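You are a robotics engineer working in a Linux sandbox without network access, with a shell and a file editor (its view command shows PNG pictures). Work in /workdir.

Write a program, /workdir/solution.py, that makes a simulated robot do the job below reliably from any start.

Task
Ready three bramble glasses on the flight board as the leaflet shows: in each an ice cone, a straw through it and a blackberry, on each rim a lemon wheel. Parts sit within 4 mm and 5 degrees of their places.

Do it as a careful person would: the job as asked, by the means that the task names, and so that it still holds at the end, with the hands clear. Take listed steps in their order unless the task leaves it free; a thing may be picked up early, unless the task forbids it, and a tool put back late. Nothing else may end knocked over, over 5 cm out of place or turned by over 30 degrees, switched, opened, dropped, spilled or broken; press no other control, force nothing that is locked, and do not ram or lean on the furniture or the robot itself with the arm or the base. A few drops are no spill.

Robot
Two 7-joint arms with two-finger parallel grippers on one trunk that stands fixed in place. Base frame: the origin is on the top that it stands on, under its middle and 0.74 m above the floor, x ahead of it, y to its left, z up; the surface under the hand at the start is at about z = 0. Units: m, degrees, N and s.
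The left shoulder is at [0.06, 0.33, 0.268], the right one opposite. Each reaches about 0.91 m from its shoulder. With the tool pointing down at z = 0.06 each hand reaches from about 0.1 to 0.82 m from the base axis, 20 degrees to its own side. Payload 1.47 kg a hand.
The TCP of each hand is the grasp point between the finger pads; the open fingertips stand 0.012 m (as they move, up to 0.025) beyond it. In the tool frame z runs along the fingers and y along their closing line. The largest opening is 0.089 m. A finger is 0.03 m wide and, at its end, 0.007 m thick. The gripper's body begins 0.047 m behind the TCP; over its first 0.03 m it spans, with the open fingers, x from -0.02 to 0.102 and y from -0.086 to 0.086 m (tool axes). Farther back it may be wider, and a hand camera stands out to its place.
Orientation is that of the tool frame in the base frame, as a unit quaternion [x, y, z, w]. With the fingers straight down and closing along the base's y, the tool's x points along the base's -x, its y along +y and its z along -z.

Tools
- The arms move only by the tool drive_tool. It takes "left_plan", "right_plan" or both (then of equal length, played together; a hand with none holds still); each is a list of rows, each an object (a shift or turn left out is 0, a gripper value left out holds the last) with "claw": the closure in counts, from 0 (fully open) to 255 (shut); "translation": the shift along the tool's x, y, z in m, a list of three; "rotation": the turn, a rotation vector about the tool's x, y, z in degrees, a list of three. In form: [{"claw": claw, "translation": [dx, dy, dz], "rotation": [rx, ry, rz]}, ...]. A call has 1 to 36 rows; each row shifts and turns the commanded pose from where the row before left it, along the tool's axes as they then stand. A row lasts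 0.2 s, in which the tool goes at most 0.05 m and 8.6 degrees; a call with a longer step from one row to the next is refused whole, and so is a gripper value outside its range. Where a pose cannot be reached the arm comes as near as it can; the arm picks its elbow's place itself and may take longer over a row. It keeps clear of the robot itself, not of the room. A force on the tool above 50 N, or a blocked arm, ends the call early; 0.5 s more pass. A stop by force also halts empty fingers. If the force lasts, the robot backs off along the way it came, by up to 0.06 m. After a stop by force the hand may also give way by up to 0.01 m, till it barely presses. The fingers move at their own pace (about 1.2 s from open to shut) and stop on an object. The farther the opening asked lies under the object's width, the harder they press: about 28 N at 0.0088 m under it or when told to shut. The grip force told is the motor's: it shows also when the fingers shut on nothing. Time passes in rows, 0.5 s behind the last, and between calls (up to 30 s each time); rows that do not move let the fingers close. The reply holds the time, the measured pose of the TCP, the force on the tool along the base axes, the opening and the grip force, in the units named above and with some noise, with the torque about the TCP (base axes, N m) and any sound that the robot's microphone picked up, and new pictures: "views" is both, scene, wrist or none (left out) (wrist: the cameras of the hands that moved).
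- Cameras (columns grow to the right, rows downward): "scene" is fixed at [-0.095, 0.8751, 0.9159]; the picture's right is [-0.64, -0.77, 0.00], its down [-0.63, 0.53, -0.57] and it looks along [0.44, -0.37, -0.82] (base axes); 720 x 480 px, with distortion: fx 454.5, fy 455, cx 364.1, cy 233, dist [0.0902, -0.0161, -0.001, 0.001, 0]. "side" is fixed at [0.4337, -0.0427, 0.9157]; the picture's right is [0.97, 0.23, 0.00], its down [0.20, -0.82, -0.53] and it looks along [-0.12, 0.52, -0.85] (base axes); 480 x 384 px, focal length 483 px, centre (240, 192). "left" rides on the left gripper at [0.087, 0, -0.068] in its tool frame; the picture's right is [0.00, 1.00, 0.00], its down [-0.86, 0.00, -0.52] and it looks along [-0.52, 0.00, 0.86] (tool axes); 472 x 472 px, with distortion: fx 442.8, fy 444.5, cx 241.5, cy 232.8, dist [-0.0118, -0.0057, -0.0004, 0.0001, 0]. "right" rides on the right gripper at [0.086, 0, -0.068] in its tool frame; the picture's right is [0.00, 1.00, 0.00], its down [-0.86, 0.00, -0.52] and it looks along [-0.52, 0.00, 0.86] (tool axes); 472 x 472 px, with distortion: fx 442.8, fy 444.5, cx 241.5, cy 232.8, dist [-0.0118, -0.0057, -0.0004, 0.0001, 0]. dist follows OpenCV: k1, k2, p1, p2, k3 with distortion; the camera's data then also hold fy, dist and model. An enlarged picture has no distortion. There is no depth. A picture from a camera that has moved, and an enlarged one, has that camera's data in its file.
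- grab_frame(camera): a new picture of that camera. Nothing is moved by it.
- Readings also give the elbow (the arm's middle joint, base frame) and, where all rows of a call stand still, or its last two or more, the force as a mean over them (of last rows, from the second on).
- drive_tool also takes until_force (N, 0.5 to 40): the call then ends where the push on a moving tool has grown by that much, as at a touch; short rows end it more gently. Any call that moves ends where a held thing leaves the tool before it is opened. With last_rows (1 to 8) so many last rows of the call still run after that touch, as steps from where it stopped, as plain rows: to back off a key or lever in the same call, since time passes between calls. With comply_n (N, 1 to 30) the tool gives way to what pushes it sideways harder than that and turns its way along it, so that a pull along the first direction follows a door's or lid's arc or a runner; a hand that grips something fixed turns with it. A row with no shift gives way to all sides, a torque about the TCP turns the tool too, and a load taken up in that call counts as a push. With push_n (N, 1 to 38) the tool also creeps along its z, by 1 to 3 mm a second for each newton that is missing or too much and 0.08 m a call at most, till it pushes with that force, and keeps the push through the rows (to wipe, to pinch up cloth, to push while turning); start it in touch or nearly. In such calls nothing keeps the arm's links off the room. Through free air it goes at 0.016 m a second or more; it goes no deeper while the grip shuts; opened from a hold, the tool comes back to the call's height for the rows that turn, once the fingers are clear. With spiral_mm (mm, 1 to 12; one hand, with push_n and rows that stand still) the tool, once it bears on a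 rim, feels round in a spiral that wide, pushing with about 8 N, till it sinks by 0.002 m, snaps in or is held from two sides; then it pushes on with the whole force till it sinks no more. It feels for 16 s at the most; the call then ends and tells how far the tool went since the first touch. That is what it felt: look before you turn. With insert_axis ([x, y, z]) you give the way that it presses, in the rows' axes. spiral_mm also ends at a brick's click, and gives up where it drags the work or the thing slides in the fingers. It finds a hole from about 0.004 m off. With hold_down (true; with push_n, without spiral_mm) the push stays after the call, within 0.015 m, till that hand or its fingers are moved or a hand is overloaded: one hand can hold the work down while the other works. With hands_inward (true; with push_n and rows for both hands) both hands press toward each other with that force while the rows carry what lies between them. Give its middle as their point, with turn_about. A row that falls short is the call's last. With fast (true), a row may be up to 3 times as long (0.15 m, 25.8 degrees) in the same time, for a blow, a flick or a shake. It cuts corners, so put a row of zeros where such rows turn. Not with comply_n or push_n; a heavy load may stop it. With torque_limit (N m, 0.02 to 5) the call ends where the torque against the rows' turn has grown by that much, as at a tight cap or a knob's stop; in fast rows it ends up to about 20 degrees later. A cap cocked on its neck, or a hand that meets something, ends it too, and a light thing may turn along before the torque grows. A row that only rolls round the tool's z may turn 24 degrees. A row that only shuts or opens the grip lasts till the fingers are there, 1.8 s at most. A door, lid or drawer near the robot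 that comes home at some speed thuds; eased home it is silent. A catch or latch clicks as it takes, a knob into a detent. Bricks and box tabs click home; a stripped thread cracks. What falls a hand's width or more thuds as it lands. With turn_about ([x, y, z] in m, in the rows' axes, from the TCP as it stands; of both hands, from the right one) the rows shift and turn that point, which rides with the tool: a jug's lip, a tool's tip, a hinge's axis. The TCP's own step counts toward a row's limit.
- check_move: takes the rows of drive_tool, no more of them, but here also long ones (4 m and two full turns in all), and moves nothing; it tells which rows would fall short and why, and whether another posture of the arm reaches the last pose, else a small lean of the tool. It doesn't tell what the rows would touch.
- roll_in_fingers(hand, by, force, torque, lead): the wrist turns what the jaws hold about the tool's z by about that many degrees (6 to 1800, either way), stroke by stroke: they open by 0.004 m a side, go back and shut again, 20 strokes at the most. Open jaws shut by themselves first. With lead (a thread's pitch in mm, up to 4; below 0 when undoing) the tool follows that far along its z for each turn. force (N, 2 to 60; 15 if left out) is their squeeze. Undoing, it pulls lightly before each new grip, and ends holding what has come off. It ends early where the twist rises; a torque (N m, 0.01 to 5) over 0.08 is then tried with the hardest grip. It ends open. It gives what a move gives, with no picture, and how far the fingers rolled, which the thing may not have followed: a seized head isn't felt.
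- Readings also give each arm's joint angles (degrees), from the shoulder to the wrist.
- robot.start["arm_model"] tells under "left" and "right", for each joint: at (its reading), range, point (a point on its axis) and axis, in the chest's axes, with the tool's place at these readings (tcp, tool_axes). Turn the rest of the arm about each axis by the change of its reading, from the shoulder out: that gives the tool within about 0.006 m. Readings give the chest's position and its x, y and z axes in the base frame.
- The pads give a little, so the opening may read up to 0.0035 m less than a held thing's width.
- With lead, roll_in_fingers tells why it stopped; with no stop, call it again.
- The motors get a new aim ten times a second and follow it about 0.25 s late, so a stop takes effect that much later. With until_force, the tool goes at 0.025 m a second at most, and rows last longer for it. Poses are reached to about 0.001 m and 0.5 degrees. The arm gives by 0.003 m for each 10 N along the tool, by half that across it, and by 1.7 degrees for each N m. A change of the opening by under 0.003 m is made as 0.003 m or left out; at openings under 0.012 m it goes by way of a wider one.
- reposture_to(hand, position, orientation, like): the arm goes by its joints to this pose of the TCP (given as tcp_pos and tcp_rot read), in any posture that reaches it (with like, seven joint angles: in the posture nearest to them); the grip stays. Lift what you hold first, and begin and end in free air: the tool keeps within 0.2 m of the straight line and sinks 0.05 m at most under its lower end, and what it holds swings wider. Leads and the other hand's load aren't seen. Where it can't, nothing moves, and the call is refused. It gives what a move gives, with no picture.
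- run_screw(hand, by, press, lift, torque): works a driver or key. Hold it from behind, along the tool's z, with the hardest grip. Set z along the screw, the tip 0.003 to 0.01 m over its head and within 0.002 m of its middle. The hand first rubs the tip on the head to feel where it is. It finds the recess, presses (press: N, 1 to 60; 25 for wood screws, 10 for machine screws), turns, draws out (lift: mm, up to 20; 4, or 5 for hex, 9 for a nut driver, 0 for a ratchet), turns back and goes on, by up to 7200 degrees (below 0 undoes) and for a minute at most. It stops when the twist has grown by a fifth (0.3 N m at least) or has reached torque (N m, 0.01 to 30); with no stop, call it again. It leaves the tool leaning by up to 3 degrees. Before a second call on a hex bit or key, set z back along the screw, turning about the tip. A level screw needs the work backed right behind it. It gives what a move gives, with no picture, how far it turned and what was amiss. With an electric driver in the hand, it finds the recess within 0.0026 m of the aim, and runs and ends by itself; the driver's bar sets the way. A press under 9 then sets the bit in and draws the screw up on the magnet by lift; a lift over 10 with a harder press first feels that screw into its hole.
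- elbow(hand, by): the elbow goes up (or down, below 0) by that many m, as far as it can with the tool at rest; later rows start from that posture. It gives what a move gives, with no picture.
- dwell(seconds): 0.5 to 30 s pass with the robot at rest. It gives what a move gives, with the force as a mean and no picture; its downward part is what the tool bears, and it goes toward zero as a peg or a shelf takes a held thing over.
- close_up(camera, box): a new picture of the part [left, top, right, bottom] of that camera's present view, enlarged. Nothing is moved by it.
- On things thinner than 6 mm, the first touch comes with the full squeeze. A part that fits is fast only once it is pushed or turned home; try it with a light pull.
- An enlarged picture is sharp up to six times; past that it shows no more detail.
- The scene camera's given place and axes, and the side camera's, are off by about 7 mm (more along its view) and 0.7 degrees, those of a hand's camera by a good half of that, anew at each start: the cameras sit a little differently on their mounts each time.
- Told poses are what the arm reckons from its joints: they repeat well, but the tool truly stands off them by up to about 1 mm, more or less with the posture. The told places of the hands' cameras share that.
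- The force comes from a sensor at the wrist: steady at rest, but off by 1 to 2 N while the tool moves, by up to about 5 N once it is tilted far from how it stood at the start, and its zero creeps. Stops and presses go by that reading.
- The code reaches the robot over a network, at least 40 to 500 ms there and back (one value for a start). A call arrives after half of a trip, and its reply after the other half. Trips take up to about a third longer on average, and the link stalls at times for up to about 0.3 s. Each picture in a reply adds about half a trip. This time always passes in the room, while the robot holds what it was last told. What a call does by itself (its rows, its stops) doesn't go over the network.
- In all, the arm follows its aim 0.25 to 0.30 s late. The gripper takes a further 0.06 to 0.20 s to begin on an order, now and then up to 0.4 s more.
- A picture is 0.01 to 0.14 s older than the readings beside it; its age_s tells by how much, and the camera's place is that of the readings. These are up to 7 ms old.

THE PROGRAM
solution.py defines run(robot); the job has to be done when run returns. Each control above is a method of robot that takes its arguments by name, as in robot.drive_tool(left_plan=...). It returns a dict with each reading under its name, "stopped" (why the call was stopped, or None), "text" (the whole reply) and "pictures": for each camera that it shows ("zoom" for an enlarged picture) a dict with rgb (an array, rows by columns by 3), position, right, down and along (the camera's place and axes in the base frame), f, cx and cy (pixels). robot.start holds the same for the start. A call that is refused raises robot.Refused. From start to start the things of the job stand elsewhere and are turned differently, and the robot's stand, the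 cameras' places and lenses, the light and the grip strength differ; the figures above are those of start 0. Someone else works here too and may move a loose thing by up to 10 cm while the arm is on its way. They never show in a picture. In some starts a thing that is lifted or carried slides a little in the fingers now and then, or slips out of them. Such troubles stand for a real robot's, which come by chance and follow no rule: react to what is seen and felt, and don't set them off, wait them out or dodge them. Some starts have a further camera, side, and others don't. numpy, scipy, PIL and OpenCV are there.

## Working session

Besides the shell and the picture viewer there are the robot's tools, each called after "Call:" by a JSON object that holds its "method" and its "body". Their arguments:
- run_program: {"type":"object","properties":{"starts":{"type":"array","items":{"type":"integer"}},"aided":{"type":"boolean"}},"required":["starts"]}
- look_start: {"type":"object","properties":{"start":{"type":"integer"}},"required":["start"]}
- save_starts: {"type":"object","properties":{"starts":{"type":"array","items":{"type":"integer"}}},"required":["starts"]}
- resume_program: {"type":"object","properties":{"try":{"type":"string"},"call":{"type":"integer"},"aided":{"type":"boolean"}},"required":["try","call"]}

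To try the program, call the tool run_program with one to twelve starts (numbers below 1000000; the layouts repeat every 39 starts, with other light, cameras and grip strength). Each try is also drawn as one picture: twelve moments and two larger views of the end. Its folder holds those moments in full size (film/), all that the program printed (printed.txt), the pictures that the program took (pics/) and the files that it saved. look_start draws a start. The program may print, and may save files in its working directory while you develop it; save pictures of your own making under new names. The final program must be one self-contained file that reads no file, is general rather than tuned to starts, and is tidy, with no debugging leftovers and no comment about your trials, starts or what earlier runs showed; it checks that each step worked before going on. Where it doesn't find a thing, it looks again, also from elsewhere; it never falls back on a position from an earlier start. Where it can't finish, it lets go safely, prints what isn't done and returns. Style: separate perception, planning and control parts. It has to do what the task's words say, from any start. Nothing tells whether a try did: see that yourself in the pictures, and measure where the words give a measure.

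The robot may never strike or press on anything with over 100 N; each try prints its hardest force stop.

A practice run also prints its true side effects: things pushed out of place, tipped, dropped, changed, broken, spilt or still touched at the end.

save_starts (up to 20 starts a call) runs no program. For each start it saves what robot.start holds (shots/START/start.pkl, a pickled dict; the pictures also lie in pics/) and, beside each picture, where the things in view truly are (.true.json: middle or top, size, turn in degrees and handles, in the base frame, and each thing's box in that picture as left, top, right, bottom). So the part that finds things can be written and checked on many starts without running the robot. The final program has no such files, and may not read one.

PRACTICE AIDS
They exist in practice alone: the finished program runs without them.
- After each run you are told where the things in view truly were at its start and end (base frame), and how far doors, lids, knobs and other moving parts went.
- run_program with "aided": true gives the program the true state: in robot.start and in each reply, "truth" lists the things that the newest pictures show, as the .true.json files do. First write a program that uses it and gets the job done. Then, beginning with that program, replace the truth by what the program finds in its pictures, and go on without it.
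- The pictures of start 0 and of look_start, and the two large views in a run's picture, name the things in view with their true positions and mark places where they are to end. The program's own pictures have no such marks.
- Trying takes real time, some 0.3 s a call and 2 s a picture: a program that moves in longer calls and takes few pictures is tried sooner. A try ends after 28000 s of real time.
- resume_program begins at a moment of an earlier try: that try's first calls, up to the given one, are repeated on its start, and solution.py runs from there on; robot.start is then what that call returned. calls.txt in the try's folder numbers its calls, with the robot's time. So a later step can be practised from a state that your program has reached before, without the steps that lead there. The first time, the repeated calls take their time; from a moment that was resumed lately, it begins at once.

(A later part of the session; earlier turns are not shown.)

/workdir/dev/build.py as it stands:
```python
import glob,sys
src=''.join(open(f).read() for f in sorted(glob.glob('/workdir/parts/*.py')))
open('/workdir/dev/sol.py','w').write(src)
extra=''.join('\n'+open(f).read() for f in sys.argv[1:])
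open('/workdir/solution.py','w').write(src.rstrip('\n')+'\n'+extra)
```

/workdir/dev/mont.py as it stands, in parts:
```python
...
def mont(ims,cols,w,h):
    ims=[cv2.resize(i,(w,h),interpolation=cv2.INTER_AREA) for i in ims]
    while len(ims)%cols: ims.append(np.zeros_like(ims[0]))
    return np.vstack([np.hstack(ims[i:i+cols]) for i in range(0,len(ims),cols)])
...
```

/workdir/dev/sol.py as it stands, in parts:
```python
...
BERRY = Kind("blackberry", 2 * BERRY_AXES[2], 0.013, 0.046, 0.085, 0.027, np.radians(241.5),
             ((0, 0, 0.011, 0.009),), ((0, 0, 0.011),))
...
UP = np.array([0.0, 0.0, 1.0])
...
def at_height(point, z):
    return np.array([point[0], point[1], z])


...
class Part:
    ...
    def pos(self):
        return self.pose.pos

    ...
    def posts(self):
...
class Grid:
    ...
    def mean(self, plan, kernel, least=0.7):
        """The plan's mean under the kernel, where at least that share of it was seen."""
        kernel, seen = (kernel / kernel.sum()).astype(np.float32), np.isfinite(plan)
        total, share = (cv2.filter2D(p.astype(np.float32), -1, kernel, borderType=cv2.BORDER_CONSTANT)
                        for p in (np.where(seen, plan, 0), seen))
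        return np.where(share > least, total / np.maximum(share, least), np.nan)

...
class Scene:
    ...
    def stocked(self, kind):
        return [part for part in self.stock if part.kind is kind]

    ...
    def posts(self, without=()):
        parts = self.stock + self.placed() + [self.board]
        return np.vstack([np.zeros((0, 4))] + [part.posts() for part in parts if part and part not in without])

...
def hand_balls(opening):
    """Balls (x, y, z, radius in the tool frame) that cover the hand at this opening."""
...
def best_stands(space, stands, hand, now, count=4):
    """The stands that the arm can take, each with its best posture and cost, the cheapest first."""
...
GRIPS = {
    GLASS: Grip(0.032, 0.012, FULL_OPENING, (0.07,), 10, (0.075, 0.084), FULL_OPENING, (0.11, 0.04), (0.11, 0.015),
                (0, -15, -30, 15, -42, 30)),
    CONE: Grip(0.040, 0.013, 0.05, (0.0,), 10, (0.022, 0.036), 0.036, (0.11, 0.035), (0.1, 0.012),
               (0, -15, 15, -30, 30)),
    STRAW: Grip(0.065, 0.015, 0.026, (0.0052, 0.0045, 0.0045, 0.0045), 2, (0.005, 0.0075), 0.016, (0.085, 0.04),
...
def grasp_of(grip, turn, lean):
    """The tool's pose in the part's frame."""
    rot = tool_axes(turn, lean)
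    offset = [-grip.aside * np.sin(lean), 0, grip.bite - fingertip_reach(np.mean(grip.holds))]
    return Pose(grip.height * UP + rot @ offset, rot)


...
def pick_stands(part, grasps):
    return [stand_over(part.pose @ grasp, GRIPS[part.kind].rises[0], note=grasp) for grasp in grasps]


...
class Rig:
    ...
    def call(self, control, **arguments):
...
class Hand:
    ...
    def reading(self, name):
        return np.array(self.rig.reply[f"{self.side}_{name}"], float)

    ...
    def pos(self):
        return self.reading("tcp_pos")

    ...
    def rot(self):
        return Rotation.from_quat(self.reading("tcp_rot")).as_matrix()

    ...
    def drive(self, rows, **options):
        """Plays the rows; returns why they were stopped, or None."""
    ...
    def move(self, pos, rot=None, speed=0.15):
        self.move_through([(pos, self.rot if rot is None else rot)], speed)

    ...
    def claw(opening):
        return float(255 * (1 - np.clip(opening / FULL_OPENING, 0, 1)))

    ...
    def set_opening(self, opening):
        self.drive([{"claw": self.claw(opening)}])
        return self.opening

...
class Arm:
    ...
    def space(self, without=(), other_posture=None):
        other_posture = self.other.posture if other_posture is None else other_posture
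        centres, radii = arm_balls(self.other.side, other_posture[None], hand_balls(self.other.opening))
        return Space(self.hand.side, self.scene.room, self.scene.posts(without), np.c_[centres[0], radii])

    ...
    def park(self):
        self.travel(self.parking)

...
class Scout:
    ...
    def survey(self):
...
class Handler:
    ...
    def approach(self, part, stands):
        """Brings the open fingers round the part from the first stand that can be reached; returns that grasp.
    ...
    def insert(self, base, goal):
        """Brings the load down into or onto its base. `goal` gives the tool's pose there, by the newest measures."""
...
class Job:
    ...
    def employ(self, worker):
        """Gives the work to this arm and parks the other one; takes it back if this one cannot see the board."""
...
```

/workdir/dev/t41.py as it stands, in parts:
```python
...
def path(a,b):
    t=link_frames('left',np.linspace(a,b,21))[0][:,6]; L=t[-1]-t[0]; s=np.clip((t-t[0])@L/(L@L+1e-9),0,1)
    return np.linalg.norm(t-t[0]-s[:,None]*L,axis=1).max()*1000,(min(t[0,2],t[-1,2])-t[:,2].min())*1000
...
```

Call:
{"method": "run_program", "body": {"starts": [0,1,2,3], "aided": true}}

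```text
start 0: the program ran to its end; ended at 2187 s after 1538 calls; force stops 0; side effects: none; picture: runs/088_start0/film.png
truly, at the start (base frame, m): flight board middle [0.223, 0.578, 0.009], turned 133.0 degrees; serving glass middle [0.193, 0.843, 0.048], turned 82.0 degrees; ice cone middle [0.28, 0.293, 0.054], turned -88.0 degrees; purple straw middle [0.425, 0.192, 0.088], turned -90.0 degrees; garnish blackberry middle [0.459, 0.494, 0.013], turned -10.0 degrees; lemon wheel middle [0.443, 0.65, 0.032], turned 27.0 degrees; serving glass middle [0.465, 0.779, 0.048], turned 56.0 degrees; ice cone middle [0.37, 0.295, 0.054], turned -18.0 degrees; purple straw middle [0.47, 0.192, 0.088], turned -90.0 degrees; garnish blackberry middle [0.459, 0.448, 0.013], turned -1.0 degrees; lemon wheel middle [0.464, 0.61, 0.032], turned 27.0 degrees; serving glass middle [0.328, 0.805, 0.048], turned -157.0 degrees; ice cone middle [0.46, 0.298, 0.054], turned 52.0 degrees; purple straw middle [0.515, 0.192, 0.088], turned -90.0 degrees; garnish blackberry middle [0.459, 0.402, 0.013], turned 8.0 degrees; lemon wheel middle [0.484, 0.57, 0.032], turned 27.0 degrees
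truly, at the end (base frame, m): flight board middle [0.223, 0.578, 0.009], turned 133.0 degrees; serving glass middle [0.193, 0.843, 0.048], turned 82.0 degrees; ice cone middle [0.28, 0.293, 0.054], turned -88.0 degrees; purple straw middle [0.425, 0.192, 0.088], turned -90.0 degrees; garnish blackberry middle [0.459, 0.494, 0.013], turned -9.0 degrees; lemon wheel middle [0.443, 0.65, 0.032], turned 27.0 degrees; serving glass middle [0.465, 0.779, 0.048], turned 56.0 degrees; ice cone middle [0.37, 0.295, 0.054], turned -18.0 degrees; purple straw middle [0.47, 0.192, 0.088], turned -90.0 degrees; garnish blackberry middle [0.459, 0.448, 0.013], turned 0.0 degrees; lemon wheel middle [0.464, 0.61, 0.032], turned 27.0 degrees; serving glass middle [0.328, 0.805, 0.048], turned -157.0 degrees; ice cone middle [0.46, 0.298, 0.054], turned 52.0 degrees; purple straw middle [0.515, 0.192, 0.088], turned -90.0 degrees; garnish blackberry middle [0.458, 0.402, 0.013], turned 8.0 degrees; lemon wheel middle [0.484, 0.57, 0.032], turned 27.0 degrees

start 1: the program ran to its end; ended at 2671 s after 1514 calls; force stops 0; side effects: none; picture: runs/088_start1/film.png
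truly, at the start (base frame, m): flight board middle [0.258, 0.394, 0.009], turned -96.0 degrees; serving glass middle [0.085, 0.576, 0.048], turned -146.0 degrees; ice cone middle [0.231, 0.142, 0.054], turned -97.0 degrees; purple straw middle [0.242, -0.007, 0.088], turned -101.0 degrees; garnish blackberry middle [0.405, 0.357, 0.013], turned -4.0 degrees; lemon wheel middle [0.424, 0.542, 0.032], turned -12.0 degrees; serving glass middle [0.232, 0.691, 0.048], turned 21.0 degrees; ice cone middle [0.32, 0.131, 0.054], turned -27.0 degrees; purple straw middle [0.286, -0.015, 0.088], turned -101.0 degrees; garnish blackberry middle [0.41, 0.311, 0.013], turned 5.0 degrees; lemon wheel middle [0.414, 0.498, 0.032], turned -12.0 degrees; serving glass middle [0.487, 0.688, 0.048], turned -118.0 degrees; ice cone middle [0.41, 0.12, 0.054], turned 43.0 degrees; purple straw middle [0.331, -0.024, 0.088], turned -101.0 degrees; garnish blackberry middle [0.416, 0.266, 0.013], turned 14.0 degrees; lemon wheel middle [0.405, 0.454, 0.032], turned -12.0 degrees
truly, at the end (base frame, m): flight board middle [0.258, 0.394, 0.009], turned -96.0 degrees; serving glass middle [0.085, 0.576, 0.048], turned -146.0 degrees; ice cone middle [0.231, 0.142, 0.054], turned -97.0 degrees; purple straw middle [0.242, -0.007, 0.088], turned -101.0 degrees; garnish blackberry middle [0.406, 0.357, 0.013], turned -1.0 degrees; lemon wheel middle [0.424, 0.542, 0.032], turned -12.0 degrees; serving glass middle [0.232, 0.691, 0.048], turned 21.0 degrees; ice cone middle [0.32, 0.131, 0.054], turned -27.0 degrees; purple straw middle [0.286, -0.015, 0.088], turned -101.0 degrees; garnish blackberry middle [0.411, 0.311, 0.013], turned 5.0 degrees; lemon wheel middle [0.414, 0.498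, 0.032], turned -12.0 degrees; serving glass middle [0.487, 0.688, 0.048], turned -118.0 degrees; ice cone middle [0.41, 0.12, 0.054], turned 43.0 degrees; purple straw middle [0.331, -0.024, 0.088], turned -101.0 degrees; garnish blackberry middle [0.416, 0.265, 0.013], turned 13.0 degrees; lemon wheel middle [0.405, 0.454, 0.032], turned -12.0 degrees

start 2: the program ran to its end; ended at 2262 s after 1545 calls; force stops 0; side effects: none; picture: runs/088_start2/film.png
truly, at the start (base frame, m): flight board middle [0.338, 0.025, 0.009], turned -88.0 degrees; serving glass middle [0.36, 0.261, 0.048], turned -167.0 degrees; ice cone middle [0.23, -0.215, 0.054], turned -92.0 degrees; purple straw middle [0.289, -0.354, 0.088], turned -100.0 degrees; garnish blackberry middle [0.463, -0.021, 0.013], turned -12.0 degrees; lemon wheel middle [0.446, 0.151, 0.032], turned 15.0 degrees; serving glass middle [0.55, 0.354, 0.048], turned -52.0 degrees; ice cone middle [0.32, -0.217, 0.054], turned -22.0 degrees; purple straw middle [0.334, -0.362, 0.088], turned -100.0 degrees; garnish blackberry middle [0.462, -0.067, 0.013], turned -3.0 degrees; lemon wheel middle [0.458, 0.108, 0.032], turned 15.0 degrees; serving glass middle [0.285, 0.387, 0.048], turned 8.0 degrees; ice cone middle [0.41, -0.22, 0.054], turned 48.0 degrees; purple straw middle [0.378, -0.369, 0.088], turned -100.0 degrees; garnish blackberry middle [0.46, -0.113, 0.013], turned 6.0 degrees; lemon wheel middle [0.469, 0.064, 0.032], turned 15.0 degrees
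truly, at the end (base frame, m): flight board middle [0.338, 0.025, 0.009], turned -88.0 degrees; serving glass middle [0.36, 0.261, 0.048], turned -167.0 degrees; ice cone middle [0.23, -0.215, 0.054], turned -92.0 degrees; purple straw middle [0.289, -0.354, 0.088], turned -100.0 degrees; garnish blackberry middle [0.463, -0.021, 0.013], turned -9.0 degrees; lemon wheel middle [0.446, 0.151, 0.032], turned 15.0 degrees; serving glass middle [0.55, 0.354, 0.048], turned -52.0 degrees; ice cone middle [0.32, -0.217, 0.054], turned -22.0 degrees; purple straw middle [0.334, -0.362, 0.088], turned -100.0 degrees; garnish blackberry middle [0.461, -0.066, 0.013], turned -3.0 degrees; lemon wheel middle [0.458, 0.108, 0.032], turned 15.0 degrees; serving glass middle [0.285, 0.387, 0.048], turned 8.0 degrees; ice cone middle [0.41, -0.22, 0.054], turned 48.0 degrees; purple straw middle [0.378, -0.369, 0.088], turned -100.0 degrees; garnish blackberry middle [0.459, -0.113, 0.013], turned 6.0 degrees; lemon wheel middle [0.469, 0.064, 0.032], turned 15.0 degrees

start 3: the program ran to its end; ended at 2527 s after 1634 calls; force stops 0; side effects: none; picture: runs/088_start3/film.png
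truly, at the start (base frame, m): flight board middle [0.268, 0.226, 0.009], turned 90.0 degrees; serving glass middle [0.089, 0.462, 0.048], turned 22.0 degrees; ice cone middle [0.255, -0.021, 0.054], turned -92.0 degrees; purple straw middle [0.264, -0.154, 0.088], turned -70.0 degrees; garnish blackberry middle [0.387, 0.176, 0.013], turned 15.0 degrees; lemon wheel middle [0.443, 0.359, 0.032], turned -16.0 degrees; serving glass middle [0.419, 0.491, 0.048], turned -44.0 degrees; ice cone middle [0.345, -0.025, 0.054], turned -22.0 degrees; purple straw middle [0.306, -0.138, 0.088], turned -70.0 degrees; garnish blackberry middle [0.407, 0.135, 0.013], turned 24.0 degrees; lemon wheel middle [0.43, 0.316, 0.032], turned -16.0 degrees; serving glass middle [0.254, 0.528, 0.048], turned -88.0 degrees; ice cone middle [0.435, -0.029, 0.054], turned 48.0 degrees; purple straw middle [0.348, -0.123, 0.088], turned -70.0 degrees; garnish blackberry middle [0.426, 0.093, 0.013], turned 33.0 degrees; lemon wheel middle [0.417, 0.273, 0.032], turned -16.0 degrees
truly, at the end (base frame, m): flight board middle [0.268, 0.226, 0.009], turned 90.0 degrees; serving glass middle [0.089, 0.462, 0.048], turned 22.0 degrees; ice cone middle [0.255, -0.021, 0.054], turned -92.0 degrees; purple straw middle [0.264, -0.154, 0.088], turned -70.0 degrees; garnish blackberry middle [0.388, 0.176, 0.013], turned 18.0 degrees; lemon wheel middle [0.443, 0.359, 0.032], turned -16.0 degrees; serving glass middle [0.419, 0.491, 0.048], turned -44.0 degrees; ice cone middle [0.345, -0.025, 0.054], turned -22.0 degrees; purple straw middle [0.306, -0.138, 0.088], turned -70.0 degrees; garnish blackberry middle [0.407, 0.135, 0.013], turned 24.0 degrees; lemon wheel middle [0.43, 0.316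, 0.032], turned -16.0 degrees; serving glass middle [0.254, 0.528, 0.048], turned -88.0 degrees; ice cone middle [0.435, -0.029, 0.054], turned 48.0 degrees; purple straw middle [0.348, -0.123, 0.088], turned -70.0 degrees; garnish blackberry middle [0.426, 0.093, 0.013], turned 32.0 degrees; lemon wheel middle [0.417, 0.273, 0.032], turned -16.0 degrees
```

```bash
cd /workdir; cat runs/088_*/log.txt
```

```text
lean 15:  | 22.91 o22.70 F0.03 sd0.07 | 22.70 o22.70 F0.05 sd0.05 | 22.49 o22.40 F0.08 sd0.07 | 22.29 o22.40 F0.49 sd0.36
lean -15:  | 23.10 o23.23 F0.38 sd0.27 | 22.91 o23.20 F0.34 sd0.15 | 22.70 o22.70 F0.34 sd0.26 | 22.49 o22.70 F0.64 sd0.29 | 22.30 o22.70 F0.60 sd0.29 | 22.10 o22.40 F0.78 sd0.25 | 21.91 o22.40 F0.74 sd0.30 | 21.70 o22.40 F1.09 sd0.22 | 21.49 o22.40 F1.34 sd0.27
lean -15:  | 22.91 o22.70 F0.03 sd0.05 | 22.70 o22.70 F0.05 sd0.05 | 22.49 o22.40 F0.03 sd0.05 | 22.29 o22.40 F0.18 sd0.18 | 22.10 o22.40 F0.42 sd0.23 | 21.91 o22.40 F1.02 sd0.25 | 21.70 o22.36 F1.03 sd0.23 | 21.49 o22.10 F1.00 sd0.40 | 21.30 o22.10 F1.18 sd0.32 | 21.10 o21.60 F1.06 sd0.30 | 20.91 o21.60 F1.03 sd0.23 | 20.70 o21.10 F1.32 sd0.27 | 20.49 o21.10 F1.43 sd0.25 | 20.29 o21.10 F1.87 sd0.30
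lean -15:  | 22.90 o22.60 F0.07 sd0.07 | 22.70 o22.60 F0.07 sd0.05 | 22.50 o22.20 F0.07 sd0.07 | 22.30 o22.20 F0.20 sd0.15 | 22.10 o22.20 F0.80 sd0.30 | 21.90 o22.20 F0.98 sd0.24 | 21.70 o22.20 F1.21 sd0.32 | 21.50 o21.80 F1.18 sd0.21 | 21.30 o21.52 F1.29 sd0.31 | 21.20 o21.80 F1.18 sd0.37
lean -15:  | 22.90 o23.00 F0.31 sd0.19 | 22.70 o23.00 F0.48 sd0.25 | 22.50 o22.60 F0.57 sd0.34 | 22.30 o22.60 F0.81 sd0.32 | 22.10 o22.60 F0.99 sd0.18 | 21.90 o22.20 F1.23 sd0.29 | 21.70 o22.20 F1.38 sd0.34
lean -15:  | 23.10 o23.00 F0.07 sd0.07 | 22.90 o22.60 F0.08 sd0.04 | 22.70 o22.60 F0.03 sd0.05 | 22.50 o22.20 F0.07 sd0.05 | 22.30 o22.20 F0.34 sd0.21 | 22.10 o22.20 F0.79 sd0.29 | 21.90 o22.20 F1.12 sd0.37 | 21.70 o22.00 F0.79 sd0.37 | 21.50 o21.80 F1.16 sd0.27
lean -15:  | 23.08 o23.10 F0.07 sd0.05 | 22.94 o22.80 F0.07 sd0.07 | 22.85 o22.80 F0.08 sd0.07 | 22.52 o22.40 F0.05 sd0.05 | 22.28 o22.40 F0.26 sd0.17 | 22.08 o22.40 F0.62 sd0.26 | 21.85 o22.40 F0.61 sd0.32 | 21.68 o22.40 F1.07 sd0.31 | 21.52 o22.10 F1.27 sd0.26 | 21.28 o22.03 F1.11 sd0.30
lean -15:  | 23.08 o23.58 F0.40 sd0.23 | 22.85 o23.10 F0.46 sd0.22 | 22.61 o23.10 F0.48 sd0.22 | 22.52 o22.80 F0.62 sd0.23 | 22.28 o22.80 F0.70 sd0.27 | 22.08 o22.80 F0.75 sd0.22 | 21.85 o22.80 F0.92 sd0.35 | 21.52 o22.40 F1.20 sd0.31 | 21.28 o22.40 F1.50 sd0.35 | 21.08 o22.40 F1.54 sd0.33 first 1.8 | 20.85 o22.10 F1.82 sd0.40
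lean -15:  | 23.08 o23.10 F0.03 sd0.05 | 22.85 o22.80 F0.08 sd0.04 | 22.68 o22.80 F0.03 sd0.05 | 22.52 o22.40 F0.08 sd0.04 | 22.28 o22.40 F0.20 sd0.17 | 22.08 o22.40 F0.49 sd0.35 | 21.85 o22.40 F1.11 sd0.28 | 21.52 o22.10 F0.97 sd0.50 | 21.28 o22.10 F0.98 sd0.31 | 21.08 o21.72 F1.09 sd0.31 | 20.85 o21.50 F1.22 sd0.29 | 20.68 o21.50 F1.31 sd0.38 first 1.8 | 20.40 o21.10 F1.61 sd0.30 first 1.7 | 20.08 o21.10 F1.93 sd0.16 first 2.0
lean -15:  | 22.91 o22.70 F0.07 sd0.05 | 22.70 o22.70 F0.07 sd0.05 | 22.49 o22.40 F0.05 sd0.05 | 22.29 o22.40 F0.27 sd0.19 | 22.10 o22.40 F0.50 sd0.26 | 21.91 o22.40 F1.00 sd0.33 | 21.70 o22.19 F1.11 sd0.28 | 21.49 o22.10 F1.09 sd0.21 | 21.29 o21.69 F1.08 sd0.32 | 21.10 o21.60 F1.07 sd0.23 | 20.91 o21.10 F1.27 sd0.18 | 20.70 o21.10 F1.31 sd0.23 | 20.49 o21.10 F1.55 sd0.24 | 20.29 o21.10 F1.56 sd0.33 first 2.1 | 20.10 o20.80 F1.88 sd0.35 first 1.9
lean -15:  | 22.91 o23.20 F0.49 sd0.22 | 22.70 o22.70 F0.56 sd0.28 | 22.49 o22.70 F0.53 sd0.24 | 22.29 o22.70 F0.81 sd0.20 | 22.10 o22.70 F0.87 sd0.26 | 21.91 o22.40 F1.01 sd0.33 | 21.70 o22.40 F1.40 sd0.31 | 21.49 o22.40 F1.65 sd0.30 first 1.8 | 21.29 o22.10 F1.46 sd0.38 first 1.8 | 21.10 o22.10 F1.74 sd0.26 first 2.0 | 20.91 o22.10 F2.10 sd0.29 first 2.1
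lean -15:  | 23.10 o23.20 F0.02 sd0.04 | 22.91 o22.70 F0.07 sd0.05 | 22.70 o22.70 F0.05 sd0.05 | 22.49 o22.40 F0.03 sd0.05 | 22.29 o22.40 F0.14 sd0.13 | 22.10 o22.40 F0.48 sd0.28 | 21.91 o22.40 F0.96 sd0.25 | 21.70 o22.40 F1.09 sd0.28 | 21.49 o22.10 F1.09 sd0.33
```

```bash
cd /workdir && for r in 085 086 087; do echo "# $r"; cat runs/${r}_start127/printed.txt | cut -c1-220 | head -40; done; sed -n 1125,1200p runs/083_start127/calls.txt | cut -c1-200
```

```text
# 085
clock: 1593.6
right_tcp_pos: [0.4548, -0.1012, 0.0341]
right_tcp_rot: [0.678, 0.688, 0.183, -0.184]
right_wrist_force: [0.0, -0.5, 1.5]
right_mean force: [-0.22, -0.28, 0.22]
right_moment: [0.09, 0.01, 0.01]
right_opening: 0.0212
right_finger_force: 0.1
right_joint angles: [26.0, 16.2, -3.2, 135.8, 63.8, 32.2, -124.4]
right_elbow: [0.1801, -0.2751, 0.5348]
right joints allow a turn about the tool's z of: [300.0, -50.0]
stops so far: 1, the hardest at 50 N
stopped in row 1 (right hand): the held thing left the tool; the commanded pose is now the measured one
0.0212 0.1 [0.0, -0.4, -0.2] [0.4548, -0.1013, 0.0341]
0.0212 0.0 [-0.2, -0.4, -0.3] [0.4548, -0.1013, 0.0341]
# 086
clock: 1536.7
right_tcp_pos: [0.4545, -0.1008, 0.0343]
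right_tcp_rot: [0.677, 0.688, 0.183, -0.186]
right_wrist_force: [0.2, -0.3, 0.2]
right_mean force: [0.24, -0.28, -0.07]
right_moment: [0.11, -0.04, 0.0]
right_opening: 0.0223
right_finger_force: 1.1
right_joint angles: [26.3, 16.2, -3.5, 135.7, 63.7, 32.4, -124.3]
right_elbow: [0.1801, -0.2741, 0.5348]
right joints allow a turn about the tool's z of: [300.0, -50.0]
stops so far: 1, the hardest at 50 N
0.0223 0.9 [0.2, -0.2, 0.1] [0.4545, -0.1008, 0.0343]
0.0223 0.8 [0.2, -0.3, 0.1] [0.4545, -0.1008, 0.0343]
# 087
22.3: [1.1, 0.9, 0.8, 0.2, 0.6, 1.0, 1.1, 1.1, 0.9, 0.6, 0.9, 1.2, 0.7] mean 0.85 F [ 0.  -0.3  0.2]
rests [35.6 31.  26.6 31.7] aim 21.68 z 34.0 
rests [36.4 31.3 27.4 32. ] aim 21.32 z 33.9 
rests [36.  31.3 27.4 32. ] aim 22.17 z 33.9 22.3: [0.4, 0.2, 1.2, 0.6, 1.2, 0.4, 0.8, 0.1, 0.7] mean 0.62 F [ 0.3 -0.6  0.2]
rests [36.  31.3 27.4 32. ] aim 21.17 z 34.0 
rests [36.  31.3 27.4 32. ] aim 21.17 z 34.0 
rests [35.6 30.2 26.3 31.7] aim 21.45 z 34.0 
rests [35.6 30.2 26.3 31.7] aim 21.45 z 34.0 
rests [35.6 30.2 26.6 31.7] aim 21.60 z 34.0 
rests [36.  31.  26.6 32. ] aim 21.96 z 34.0 22.7: [3.3, 0.1, 0.0, 0.0, 0.1, 0.0, 0.1, 0.1, 0.1] mean 0.42 F [ 0.2 -0.6 -0.7]
rests [36.  31.3 27.4 32. ] aim 21.17 z 34.0 
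rests [36.  31.3 27.4 32. ] aim 21.17 z 34.1 
rests [36.  31.3 27.4 32. ] aim 21.17 z 34.1 
rests [36.  31.  26.6 32. ] aim 20.96 z 34.0 
rests [35.6 30.2 27.7 31.7] aim 21.65 z 34.0 22.3: [0.0, 0.1, 0.1, 0.0, 0.1, 0.1, 0.1, 0.1, 0.1] mean 0.08 F [ 0.3 -0.5 -0.8]
rests [36.  31.  26.6 32. ] aim 20.96 z 34.0 
rests [36.  31.  26.3 31.7] aim 21.00 z 34.0 
rests [35.6 30.2 26.3 31.7] aim 21.45 z 34.1 21.6: [1.3, 0.0, 0.2, 0.1, 0.1, 0.1, 0.1, 0.0, 0.0] mean 0.21 F [1.7 0.5 1.7]
rests [35.6 30.2 26.3 31.7] aim 20.45 z 33.8 
rests [36.4 31.3 27.4 32.4] aim 20.38 z 33.8 
rests [36.  31.3 27.4 32. ] aim 21.17 z 33.8 21.2: [0.0, 0.2, 0.1, 0.1, 0.0, 0.1, 0.0, 0.0, 0.0] mean 0.06 F [-0.1 -1.1  0.5]
rests [36.4 31.3 27.4 32.4] aim 20.38 z 33.8 
rests [36.4 31.3 27.4 32.4] aim 20.38 z 33.8 
rests [36.  31.  26.6 32. ] aim 20.96 z 33.9 20.9: [0.0, 0.1, 0.0, 0.1, 0.6, 0.2, 0.0, 0.0, 0.0] mean 0.11 F [-0.6 -1.4  3.2]
rests [36.  31.  26.6 32. ] aim 19.96 z 33.8 
rests [36.  31.  26.6 32. ] aim 19.96 z 33.8 
1125 1524.0 s dwell
1126 1525.2 s dwell
1127 1526.3 s dwell
1128 1527.5 s dwell
1129 1530.6 s drive_tool
1130 1531.5 s drive_tool
1131 1532.6 s drive_tool
1132 1533.7 s drive_tool
1133 1534.8 s drive_tool
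1134 1536.7 s drive_tool
1135 1537.8 s dwell
1136 1539.0 s dwell
1137 1540.1 s dwell
1138 1541.3 s dwell
1139 1542.4 s dwell
1140 1545.9 s drive_tool
1141 1546.8 s drive_tool
1142 1547.9 s drive_tool
1143 1549.3 s drive_tool
1144 1550.4 s drive_tool
1145 1551.5 s drive_tool
1146 1552.7 s dwell
1147 1553.8 s dwell
1148 1555.0 s dwell
1149 1556.1 s dwell
1150 1557.3 s dwell
1151 1560.8 s drive_tool
1152 1561.7 s drive_tool
1153 1563.0 s drive_tool
1154 1564.6 s drive_tool
1155 1565.8 s drive_tool
1156 1569.3 s drive_tool
1157 1570.2 s drive_tool
1158 1571.3 s drive_tool
1159 1572.8 s drive_tool
1160 1573.9 s drive_tool
1161 1578.2 s drive_tool
1162 1579.0 s drive_tool
1163 1580.2 s drive_tool
1164 1581.8 s drive_tool
1165 1582.9 s drive_tool
1166 1586.4 s drive_tool
1167 1588.0 s drive_tool
1168 1589.2 s drive_tool
1169 1590.8 s drive_tool
1170 1591.9 s drive_tool
1171 1593.6 s drive_tool
1172 1594.9 s drive_tool
1173 1596.2 s drive_tool
1174 1598.0 s reposture_to
1175 1599.8 s reposture_to
1176 1601.7 s reposture_to
1177 1603.3 s reposture_to
1178 1605.2 s reposture_to
1179 1605.3 s grab_frame
1180 1608.2 s reposture_to
1181 1608.3 s grab_frame
1182 1613.3 s reposture_to
1183 1615.2 s reposture_to
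1184 1616.7 s reposture_to
1185 1619.0 s drive_tool
1186 1620.7 s reposture_to
1187 1622.6 s reposture_to
1188 1622.8 s check_move
1189 1623.7 s drive_tool
1190 1624.6 s drive_tool
1191 1625.5 s drive_tool
1192 1625.6 s grab_frame
1193 1627.5 s drive_tool
1194 1628.4 s drive_tool
1195 1629.4 s drive_tool
1196 1629.6 s grab_frame
1197 1630.6 s drive_tool
1198 1631.9 s drive_tool
1199 1634.5 s reposture_to
1200 1637.0 s reposture_to
```

```bash
cd /workdir && ls runs/083_start127/pics | tail -60 | tr '\n' ' '; sed -n 1085,1126p runs/083_start127/calls.txt | cut -c1-200 | tr '\n' ';'; cat runs/083_start127/printed.txt; cat dev/mont.py
```

```text
797_left.json 797_left.png 804_left.json 804_left.png 808_left.json 808_left.png 816_left.json 816_left.png 819_left.json 819_left.png 822_left.json 822_left.png 826_left.json 826_left.png 835_left.json 835_left.png 838_left.json 838_left.png 845_left.json 845_left.png 849_left.json 849_left.png 859_left.json 859_left.png 861_left.json 861_left.png 864_left.json 864_left.png 868_left.json 868_left.png 878_left.json 878_left.png 881_left.json 881_left.png 889_left.json 889_left.png 893_left.json 893_left.png 925_left.json 925_left.png 927_left.json 927_left.png 932_left.json 932_left.png 936_left.json 936_left.png 950_left.json 950_left.png 953_left.json 953_left.png 961_left.json 961_left.png 965_left.json 965_left.png 970_left.json 970_left.png 974_left.json 974_left.png 995_left.json 995_left.png 1085 1473.4 s check_move;1086 1475.2 s drive_tool;1087 1476.1 s drive_tool;1088 1477.0 s drive_tool;1089 1478.7 s drive_tool;1090 1479.6 s drive_tool;1091 1480.5 s drive_tool;1092 1481.4 s drive_tool;1093 1482.9 s drive_tool;1094 1484.9 s drive_tool;1095 1485.1 s grab_frame;1096 1486.3 s drive_tool;1097 1488.2 s drive_tool;1098 1489.6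 s reposture_to;1099 1489.8 s grab_frame;1100 1491.2 s reposture_to;1101 1493.8 s reposture_to;1102 1494.0 s grab_frame;1103 1500.4 s drive_tool;1104 1501.7 s reposture_to;1105 1504.2 s reposture_to;1106 1504.4 s check_move;1107 1505.3 s drive_tool;1108 1506.2 s drive_tool;1109 1507.1 s drive_tool;1110 1507.2 s grab_frame;1111 1509.0 s drive_tool;1112 1510.1 s drive_tool;1113 1511.0 s drive_tool;1114 1511.2 s grab_frame;1115 1512.2 s drive_tool;1116 1513.1 s drive_tool;1117 1514.2 s drive_tool;1118 1516.7 s drive_tool;1119 1517.6 s drive_tool;1120 1518.7 s drive_tool;1121 1519.5 s drive_tool;1122 1520.6 s drive_tool;1123 1521.7 s drive_tool;1124 1522.9 s dwell;1125 1524.0 s dwell;1126 1525.2 s dwell;All three glasses are ready.
import pickle,numpy as np,cv2,sys
def mont(ims,cols,w,h):
    ims=[cv2.resize(i,(w,h),interpolation=cv2.INTER_AREA) for i in ims]
    while len(ims)%cols: ims.append(np.zeros_like(ims[0]))
    return np.vstack([np.hstack(ims[i:i+cols]) for i in range(0,len(ims),cols)])
if __name__=='__main__':
    for name,ss in (('a',range(1,10)),('b',range(10,19))):
        ims=[]
        for s in ss:
            d=pickle.load(open(f'shots/{s}/start.pkl','rb'))
            im=d['pictures']['scene']['rgb'][:,:,::-1].copy()
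            cv2.putText(im,str(s),(5,30),0,1,(0,255,0),2)
            ims.append(im)
        cv2.imwrite(f'dev/m_{name}.jpg',mont(ims,3,660,440))
```

```bash
cd /workdir && ls runs/083_start127/pics | grep -E '^1[0-9]{3}_.*png' | tr '\n' ' '; python3 - <<'E'
import cv2,glob,sys
sys.path.insert(0,'dev')
from mont import mont
fs=[f for f in sorted(glob.glob('runs/083_start127/pics/1[0-9][0-9][0-9]_*.png')) if 1100<int(f.split('/')[-1][:4])<1200]
print(fs)
cv2.imwrite('dev/v.jpg',mont([cv2.imread(f) for f in fs[:6]],3,472,472))
E
```

```text
1000_left.png 1003_left.png 1007_right.png 1009_right.png 1011_right.png 1014_right.png 1017_right.png 1019_right.png 1021_right.png 1029_right.png 1033_right.png 1080_right.png 1082_right.png 1086_right.png 1090_right.png 1102_right.png 1105_right.png 1113_right.png 1130_right.png 1134_right.png 1138_right.png 1152_right.png 1156_right.png 1159_right.png 1167_right.png 1171_right.png 1237_left.png 1239_left.png 1250_right.png 1255_right.png 1263_left.png 1265_left.png 1276_right.png 1279_right.png 1433_right.png 1435_right.png 1439_right.png 1443_right.png 1455_right.png 1458_right.png 1460_right.png 1462_right.png 1469_right.png 1473_right.png 1478_right.png 1481_right.png 1506_right.png 1511_right.png 1514_right.png 1517_right.png 1520_right.png 1523_right.png 1525_right.png 1528_right.png 1530_right.png ['runs/083_start127/pics/1102_right.png', 'runs/083_start127/pics/1105_right.png', 'runs/083_start127/pics/1113_right.png', 'runs/083_start127/pics/1130_right.png', 'runs/083_start127/pics/1134_right.png', 'runs/083_start127/pics/1138_right.png', 'runs/083_start127/pics/1152_right.png', 'runs/083_start127/pics/1156_right.png', 'runs/083_start127/pics/1159_right.png', 'runs/083_start127/pics/1167_right.png', 'runs/083_start127/pics/1171_right.png']
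```

View /workdir/dev/v.jpg

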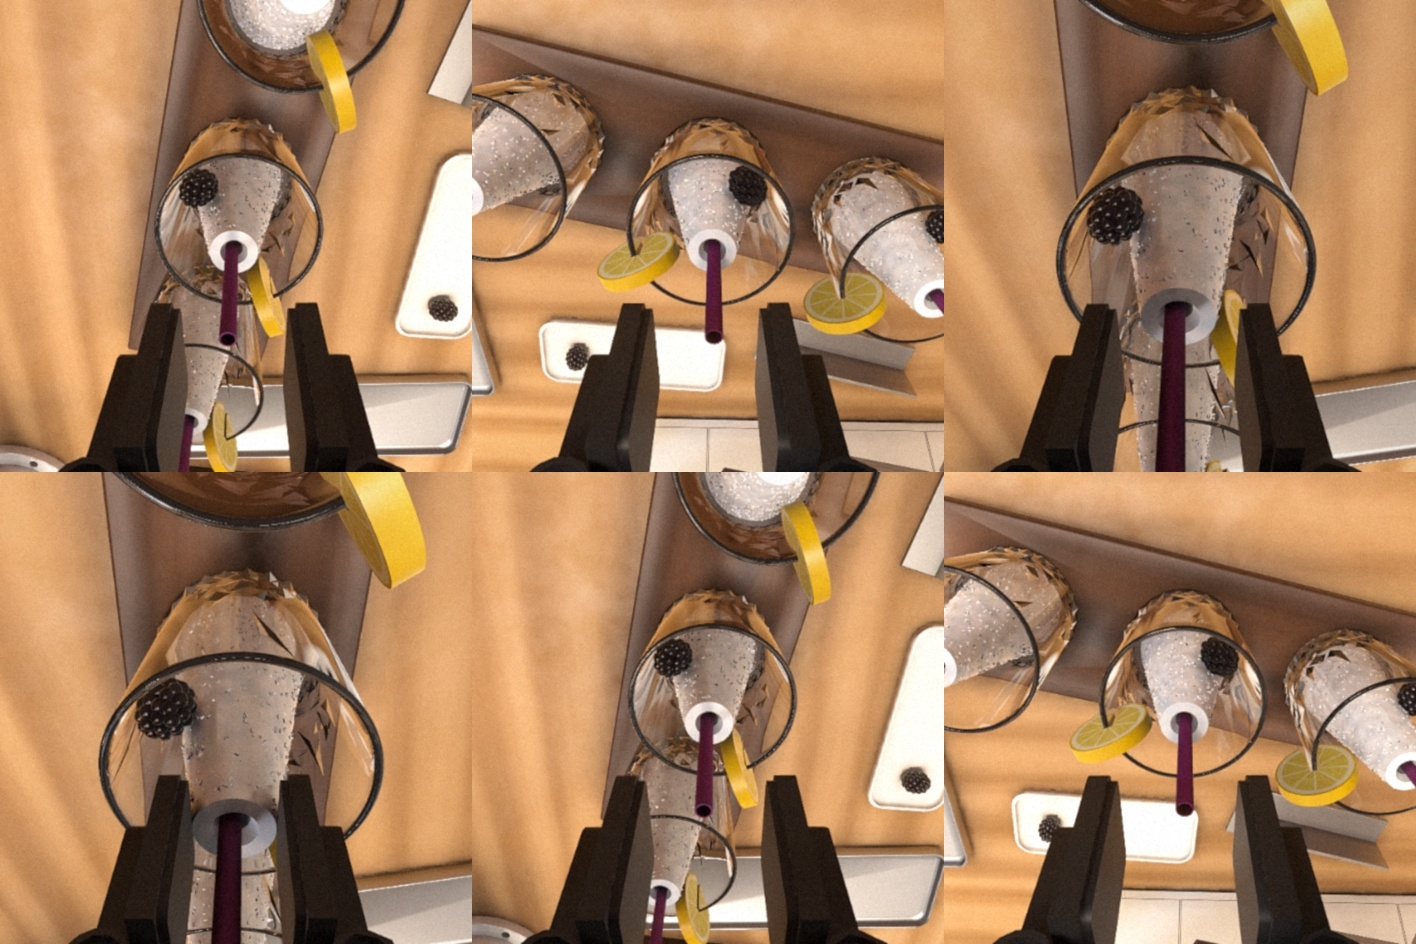

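```bash
cd /workdir && python3 - <<'E'
import cv2,glob,sys
sys.path.insert(0,'dev')
from mont import mont
fs=['runs/083_start127/pics/%s.png'%n for n in ('1167_right','1171_right','1237_left','1250_right','1276_right','1279_right')]
cv2.imwrite('dev/v.jpg',mont([cv2.imread(f) for f in fs[:6]],3,472,472))
E
```

```text
(no output)
```

View /workdir/dev/v.jpg

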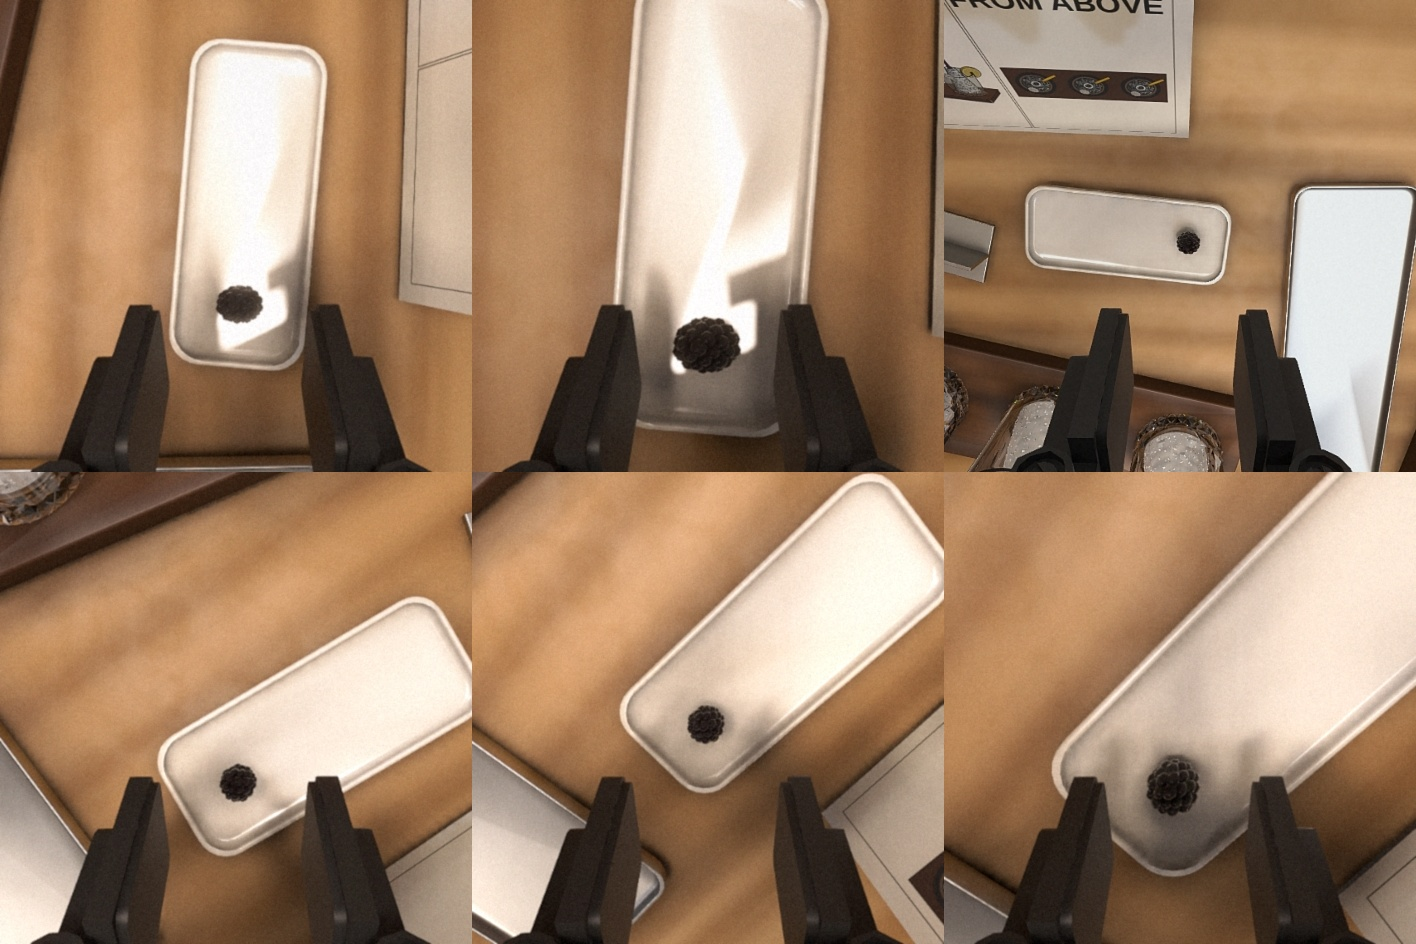

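```bash
cd /workdir && python3 - <<'E'
from scipy.spatial.transform import Rotation as R
import numpy as np
m=R.from_quat([0.677,0.688,0.183,-0.186]).as_matrix(); print(m.round(2), np.degrees(np.arcsin(-m[2,0])))
E
grep -n "def fingertip_reach" -A8 parts/*.py; grep -n "def tool_axes" -A8 parts/*.py
cat > dev/exp17.py <<'E'

def run(robot):
    j=Job(robot); j.idle.arm.park(); j.worker.scout.survey()
    out=open('log.txt','w')
    B=sorted(j.scene.stocked(BERRY),key=lambda b:b.pos[1])
    if B[0].pos[1]<0.1: j.employ(j.idle)
    w=j.worker; hand,arm,H=w.hand,w.arm,w.handler
    for b,delta in zip(B,(0.0002,-0.0002,0.002)):
        P=j.scene.posts([b]); sp=replace(arm.space(),posts=P); g=GRIPS[BERRY]
        try:
            st=best_stands(sp,pick_stands(b,[grasp_of(g,t,np.radians(l)) for t in (np.pi/2,-np.pi/2) for l in (30,-30)]),hand_balls(g.wide),hand.posture)
            H.approach(b,st)
        except Setback as e:
            print('setback',e,file=out); continue
        z0=hand.pos[2]; hand.set_opening(.026); f0=hand.reading('wrist_force')
        for k in range(16):
            hand.move(at_height(hand.pos,z0-0.0003*(k+1)),speed=.01); hand.rig.call('dwell',seconds=.5)
            if hand.reading('mean force')[2]-f0[2]>1.0: break
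        zt=hand.pos[2]
        print('side %s lean %.0f z0 %.1f touch %.1f fz %.1f delta %.1f'%(hand.side,np.degrees(np.arcsin(-hand.rot[2,0])),z0*1e3,zt*1e3,hand.reading('mean force')[2]-f0[2],delta*1e3),file=out)
        hand.move(at_height(hand.pos,zt+delta),speed=.01); home=hand.pose
        step,wide,too_wide=0.001,0.0229+0.013,0.0229; line=''
        for _ in range(22):
            rests=np.array([hand.set_opening(wide-less) for less in (0.001,0.005,0.009,0.004)])
            phase=np.angle(np.exp(2j*np.pi*rests/step).mean())/(2*np.pi)
            aim=step*(np.floor(too_wide/step-0.05-phase)+phase)
            if aim>too_wide-0.7*step:
                try:
                    hand.set_opening(aim+0.35*step); v=[hand.squeeze]; o=hand.opening
                    for k in range(4): hand.rig.call('dwell',seconds=.5); v.append(hand.squeeze)
                except Dropped:
                    line+=' %.2f DROP'%(aim*1000); break
                too_wide=max(aim,.0225); line+=' | %.2f o%.1f F%.1f/%.2f z%.1f fz%.1f'%(aim*1000,o*1000,v[0],np.mean(v[1:]),(hand.pos[2]-zt)*1e3,hand.reading('mean force')[2]-f0[2])
                if np.max(v)>2.8: break
            hand.drive([{"claw":hand.claw(wide-0.01*(k%2==0)),"translation":[0,0,0.0002*(-1)**k]} for k in range(6)])
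        print(line,file=out,flush=True)
        with suppress(Setback): hand.set_opening(.036)
        hand.move(hand.pos+.09*UP)
E
python3 dev/build.py dev/exp17.py
```

```text
[[-0.01  1.   -0.01]
 [ 0.86  0.02  0.5 ]
 [ 0.5  -0.   -0.86]] -30.25437452247985
parts/30_planning.py:35:def fingertip_reach(opening):
parts/30_planning.py-36-    """How far the fingertips stand beyond the TCP at this opening."""
parts/30_planning.py-37-    swing = (opening / 2 - 0.0095) / 0.055
parts/30_planning.py-38-    return 0.025 - 0.055 * (1 - np.sqrt(1 - swing ** 2))
parts/30_planning.py-39-
parts/30_planning.py-40-
parts/30_planning.py-41-def hand_balls(opening):
parts/30_planning.py-42-    """Balls (x, y, z, radius in the tool frame) that cover the hand at this opening."""
parts/30_planning.py-43-    half, tip, share = opening / 2, fingertip_reach(opening), opening / FULL_OPENING
parts/10_geometry.py:64:def tool_axes(camera_bearing, lean=0.0):
parts/10_geometry.py-65-    """Fingers down, the camera toward `camera_bearing`, the wrist leaning that way by `lean`."""
parts/10_geometry.py-66-    return rot_z(camera_bearing) @ rot_y(lean) @ np.diag([1.0, -1.0, -1.0])
parts/10_geometry.py-67-
parts/10_geometry.py-68-
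parts/10_geometry.py-69-@dataclass(eq=False)
parts/10_geometry.py-70-class Pose:
parts/10_geometry.py-71-    pos: np.ndarray
parts/10_geometry.py-72-    rot: np.ndarray
```

Call:
{"method": "run_program", "body": {"starts": [127,2], "aided": true}}

```text
start 127: the program ran to its end; ended at 757 s after 501 calls; force stops 0; side effects: none; picture: runs/089_start127/film.png
truly, at the start (base frame, m): flight board middle [0.291, 0.016, 0.009], turned -103.0 degrees; serving glass middle [0.085, 0.206, 0.048], turned 173.0 degrees; ice cone middle [0.268, -0.225, 0.054], turned -89.0 degrees; purple straw middle [0.231, -0.319, 0.088], turned -99.0 degrees; garnish blackberry middle [0.461, -0.006, 0.013], turned -15.0 degrees; lemon wheel middle [0.469, 0.164, 0.032], turned -17.0 degrees; serving glass middle [0.427, 0.394, 0.048], turned 110.0 degrees; ice cone middle [0.358, -0.224, 0.054], turned -19.0 degrees; purple straw middle [0.275, -0.326, 0.088], turned -99.0 degrees; garnish blackberry middle [0.456, -0.051, 0.013], turned -6.0 degrees; lemon wheel middle [0.456, 0.121, 0.032], turned -17.0 degrees; serving glass middle [0.246, 0.358, 0.048], turned 73.0 degrees; ice cone middle [0.448, -0.222, 0.054], turned 51.0 degrees; purple straw middle [0.32, -0.334, 0.088], turned -99.0 degrees; garnish blackberry middle [0.452, -0.097, 0.013], turned 3.0 degrees; lemon wheel middle [0.443, 0.078, 0.032], turned -17.0 degrees
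truly, at the end (base frame, m): flight board middle [0.291, 0.016, 0.009], turned -103.0 degrees; serving glass middle [0.085, 0.206, 0.048], turned 173.0 degrees; ice cone middle [0.268, -0.225, 0.054], turned -89.0 degrees; purple straw middle [0.231, -0.319, 0.088], turned -99.0 degrees; garnish blackberry middle [0.469, 0.005, 0.013], turned -25.0 degrees; lemon wheel middle [0.469, 0.164, 0.032], turned -17.0 degrees; serving glass middle [0.427, 0.394, 0.048], turned 110.0 degrees; ice cone middle [0.358, -0.224, 0.054], turned -19.0 degrees; purple straw middle [0.275, -0.326, 0.088], turned -99.0 degrees; garnish blackberry middle [0.464, -0.043, 0.013], turned -7.0 degrees; lemon wheel middle [0.456, 0.121, 0.032], turned -17.0 degrees; serving glass middle [0.246, 0.358, 0.048], turned 73.0 degrees; ice cone middle [0.448, -0.222, 0.054], turned 51.0 degrees; purple straw middle [0.32, -0.334, 0.088], turned -99.0 degrees; garnish blackberry middle [0.456, -0.087, 0.013], turned -9.0 degrees; lemon wheel middle [0.443, 0.078, 0.032], turned -17.0 degrees

start 2: the program ran to its end; ended at 1032 s after 706 calls; force stops 0; side effects: none; picture: runs/089_start2/film.png
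truly, at the start (base frame, m): flight board middle [0.338, 0.025, 0.009], turned -88.0 degrees; serving glass middle [0.36, 0.261, 0.048], turned -167.0 degrees; ice cone middle [0.23, -0.215, 0.054], turned -92.0 degrees; purple straw middle [0.289, -0.354, 0.088], turned -100.0 degrees; garnish blackberry middle [0.463, -0.021, 0.013], turned -12.0 degrees; lemon wheel middle [0.446, 0.151, 0.032], turned 15.0 degrees; serving glass middle [0.55, 0.354, 0.048], turned -52.0 degrees; ice cone middle [0.32, -0.217, 0.054], turned -22.0 degrees; purple straw middle [0.334, -0.362, 0.088], turned -100.0 degrees; garnish blackberry middle [0.462, -0.067, 0.013], turned -3.0 degrees; lemon wheel middle [0.458, 0.108, 0.032], turned 15.0 degrees; serving glass middle [0.285, 0.387, 0.048], turned 8.0 degrees; ice cone middle [0.41, -0.22, 0.054], turned 48.0 degrees; purple straw middle [0.378, -0.369, 0.088], turned -100.0 degrees; garnish blackberry middle [0.46, -0.113, 0.013], turned 6.0 degrees; lemon wheel middle [0.469, 0.064, 0.032], turned 15.0 degrees
truly, at the end (base frame, m): flight board middle [0.338, 0.025, 0.009], turned -88.0 degrees; serving glass middle [0.36, 0.261, 0.048], turned -167.0 degrees; ice cone middle [0.23, -0.215, 0.054], turned -92.0 degrees; purple straw middle [0.289, -0.354, 0.088], turned -100.0 degrees; garnish blackberry middle [0.471, -0.017, 0.013], turned -23.0 degrees; lemon wheel middle [0.446, 0.151, 0.032], turned 15.0 degrees; serving glass middle [0.55, 0.354, 0.048], turned -52.0 degrees; ice cone middle [0.32, -0.217, 0.054], turned -22.0 degrees; purple straw middle [0.334, -0.362, 0.088], turned -100.0 degrees; garnish blackberry middle [0.461, -0.065, 0.013], turned -6.0 degrees; lemon wheel middle [0.458, 0.108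, 0.032], turned 15.0 degrees; serving glass middle [0.285, 0.387, 0.048], turned 8.0 degrees; ice cone middle [0.41, -0.22, 0.054], turned 48.0 degrees; purple straw middle [0.378, -0.369, 0.088], turned -100.0 degrees; garnish blackberry middle [0.45, -0.111, 0.013], turned -3.0 degrees; lemon wheel middle [0.469, 0.064, 0.032], turned 15.0 degrees
```

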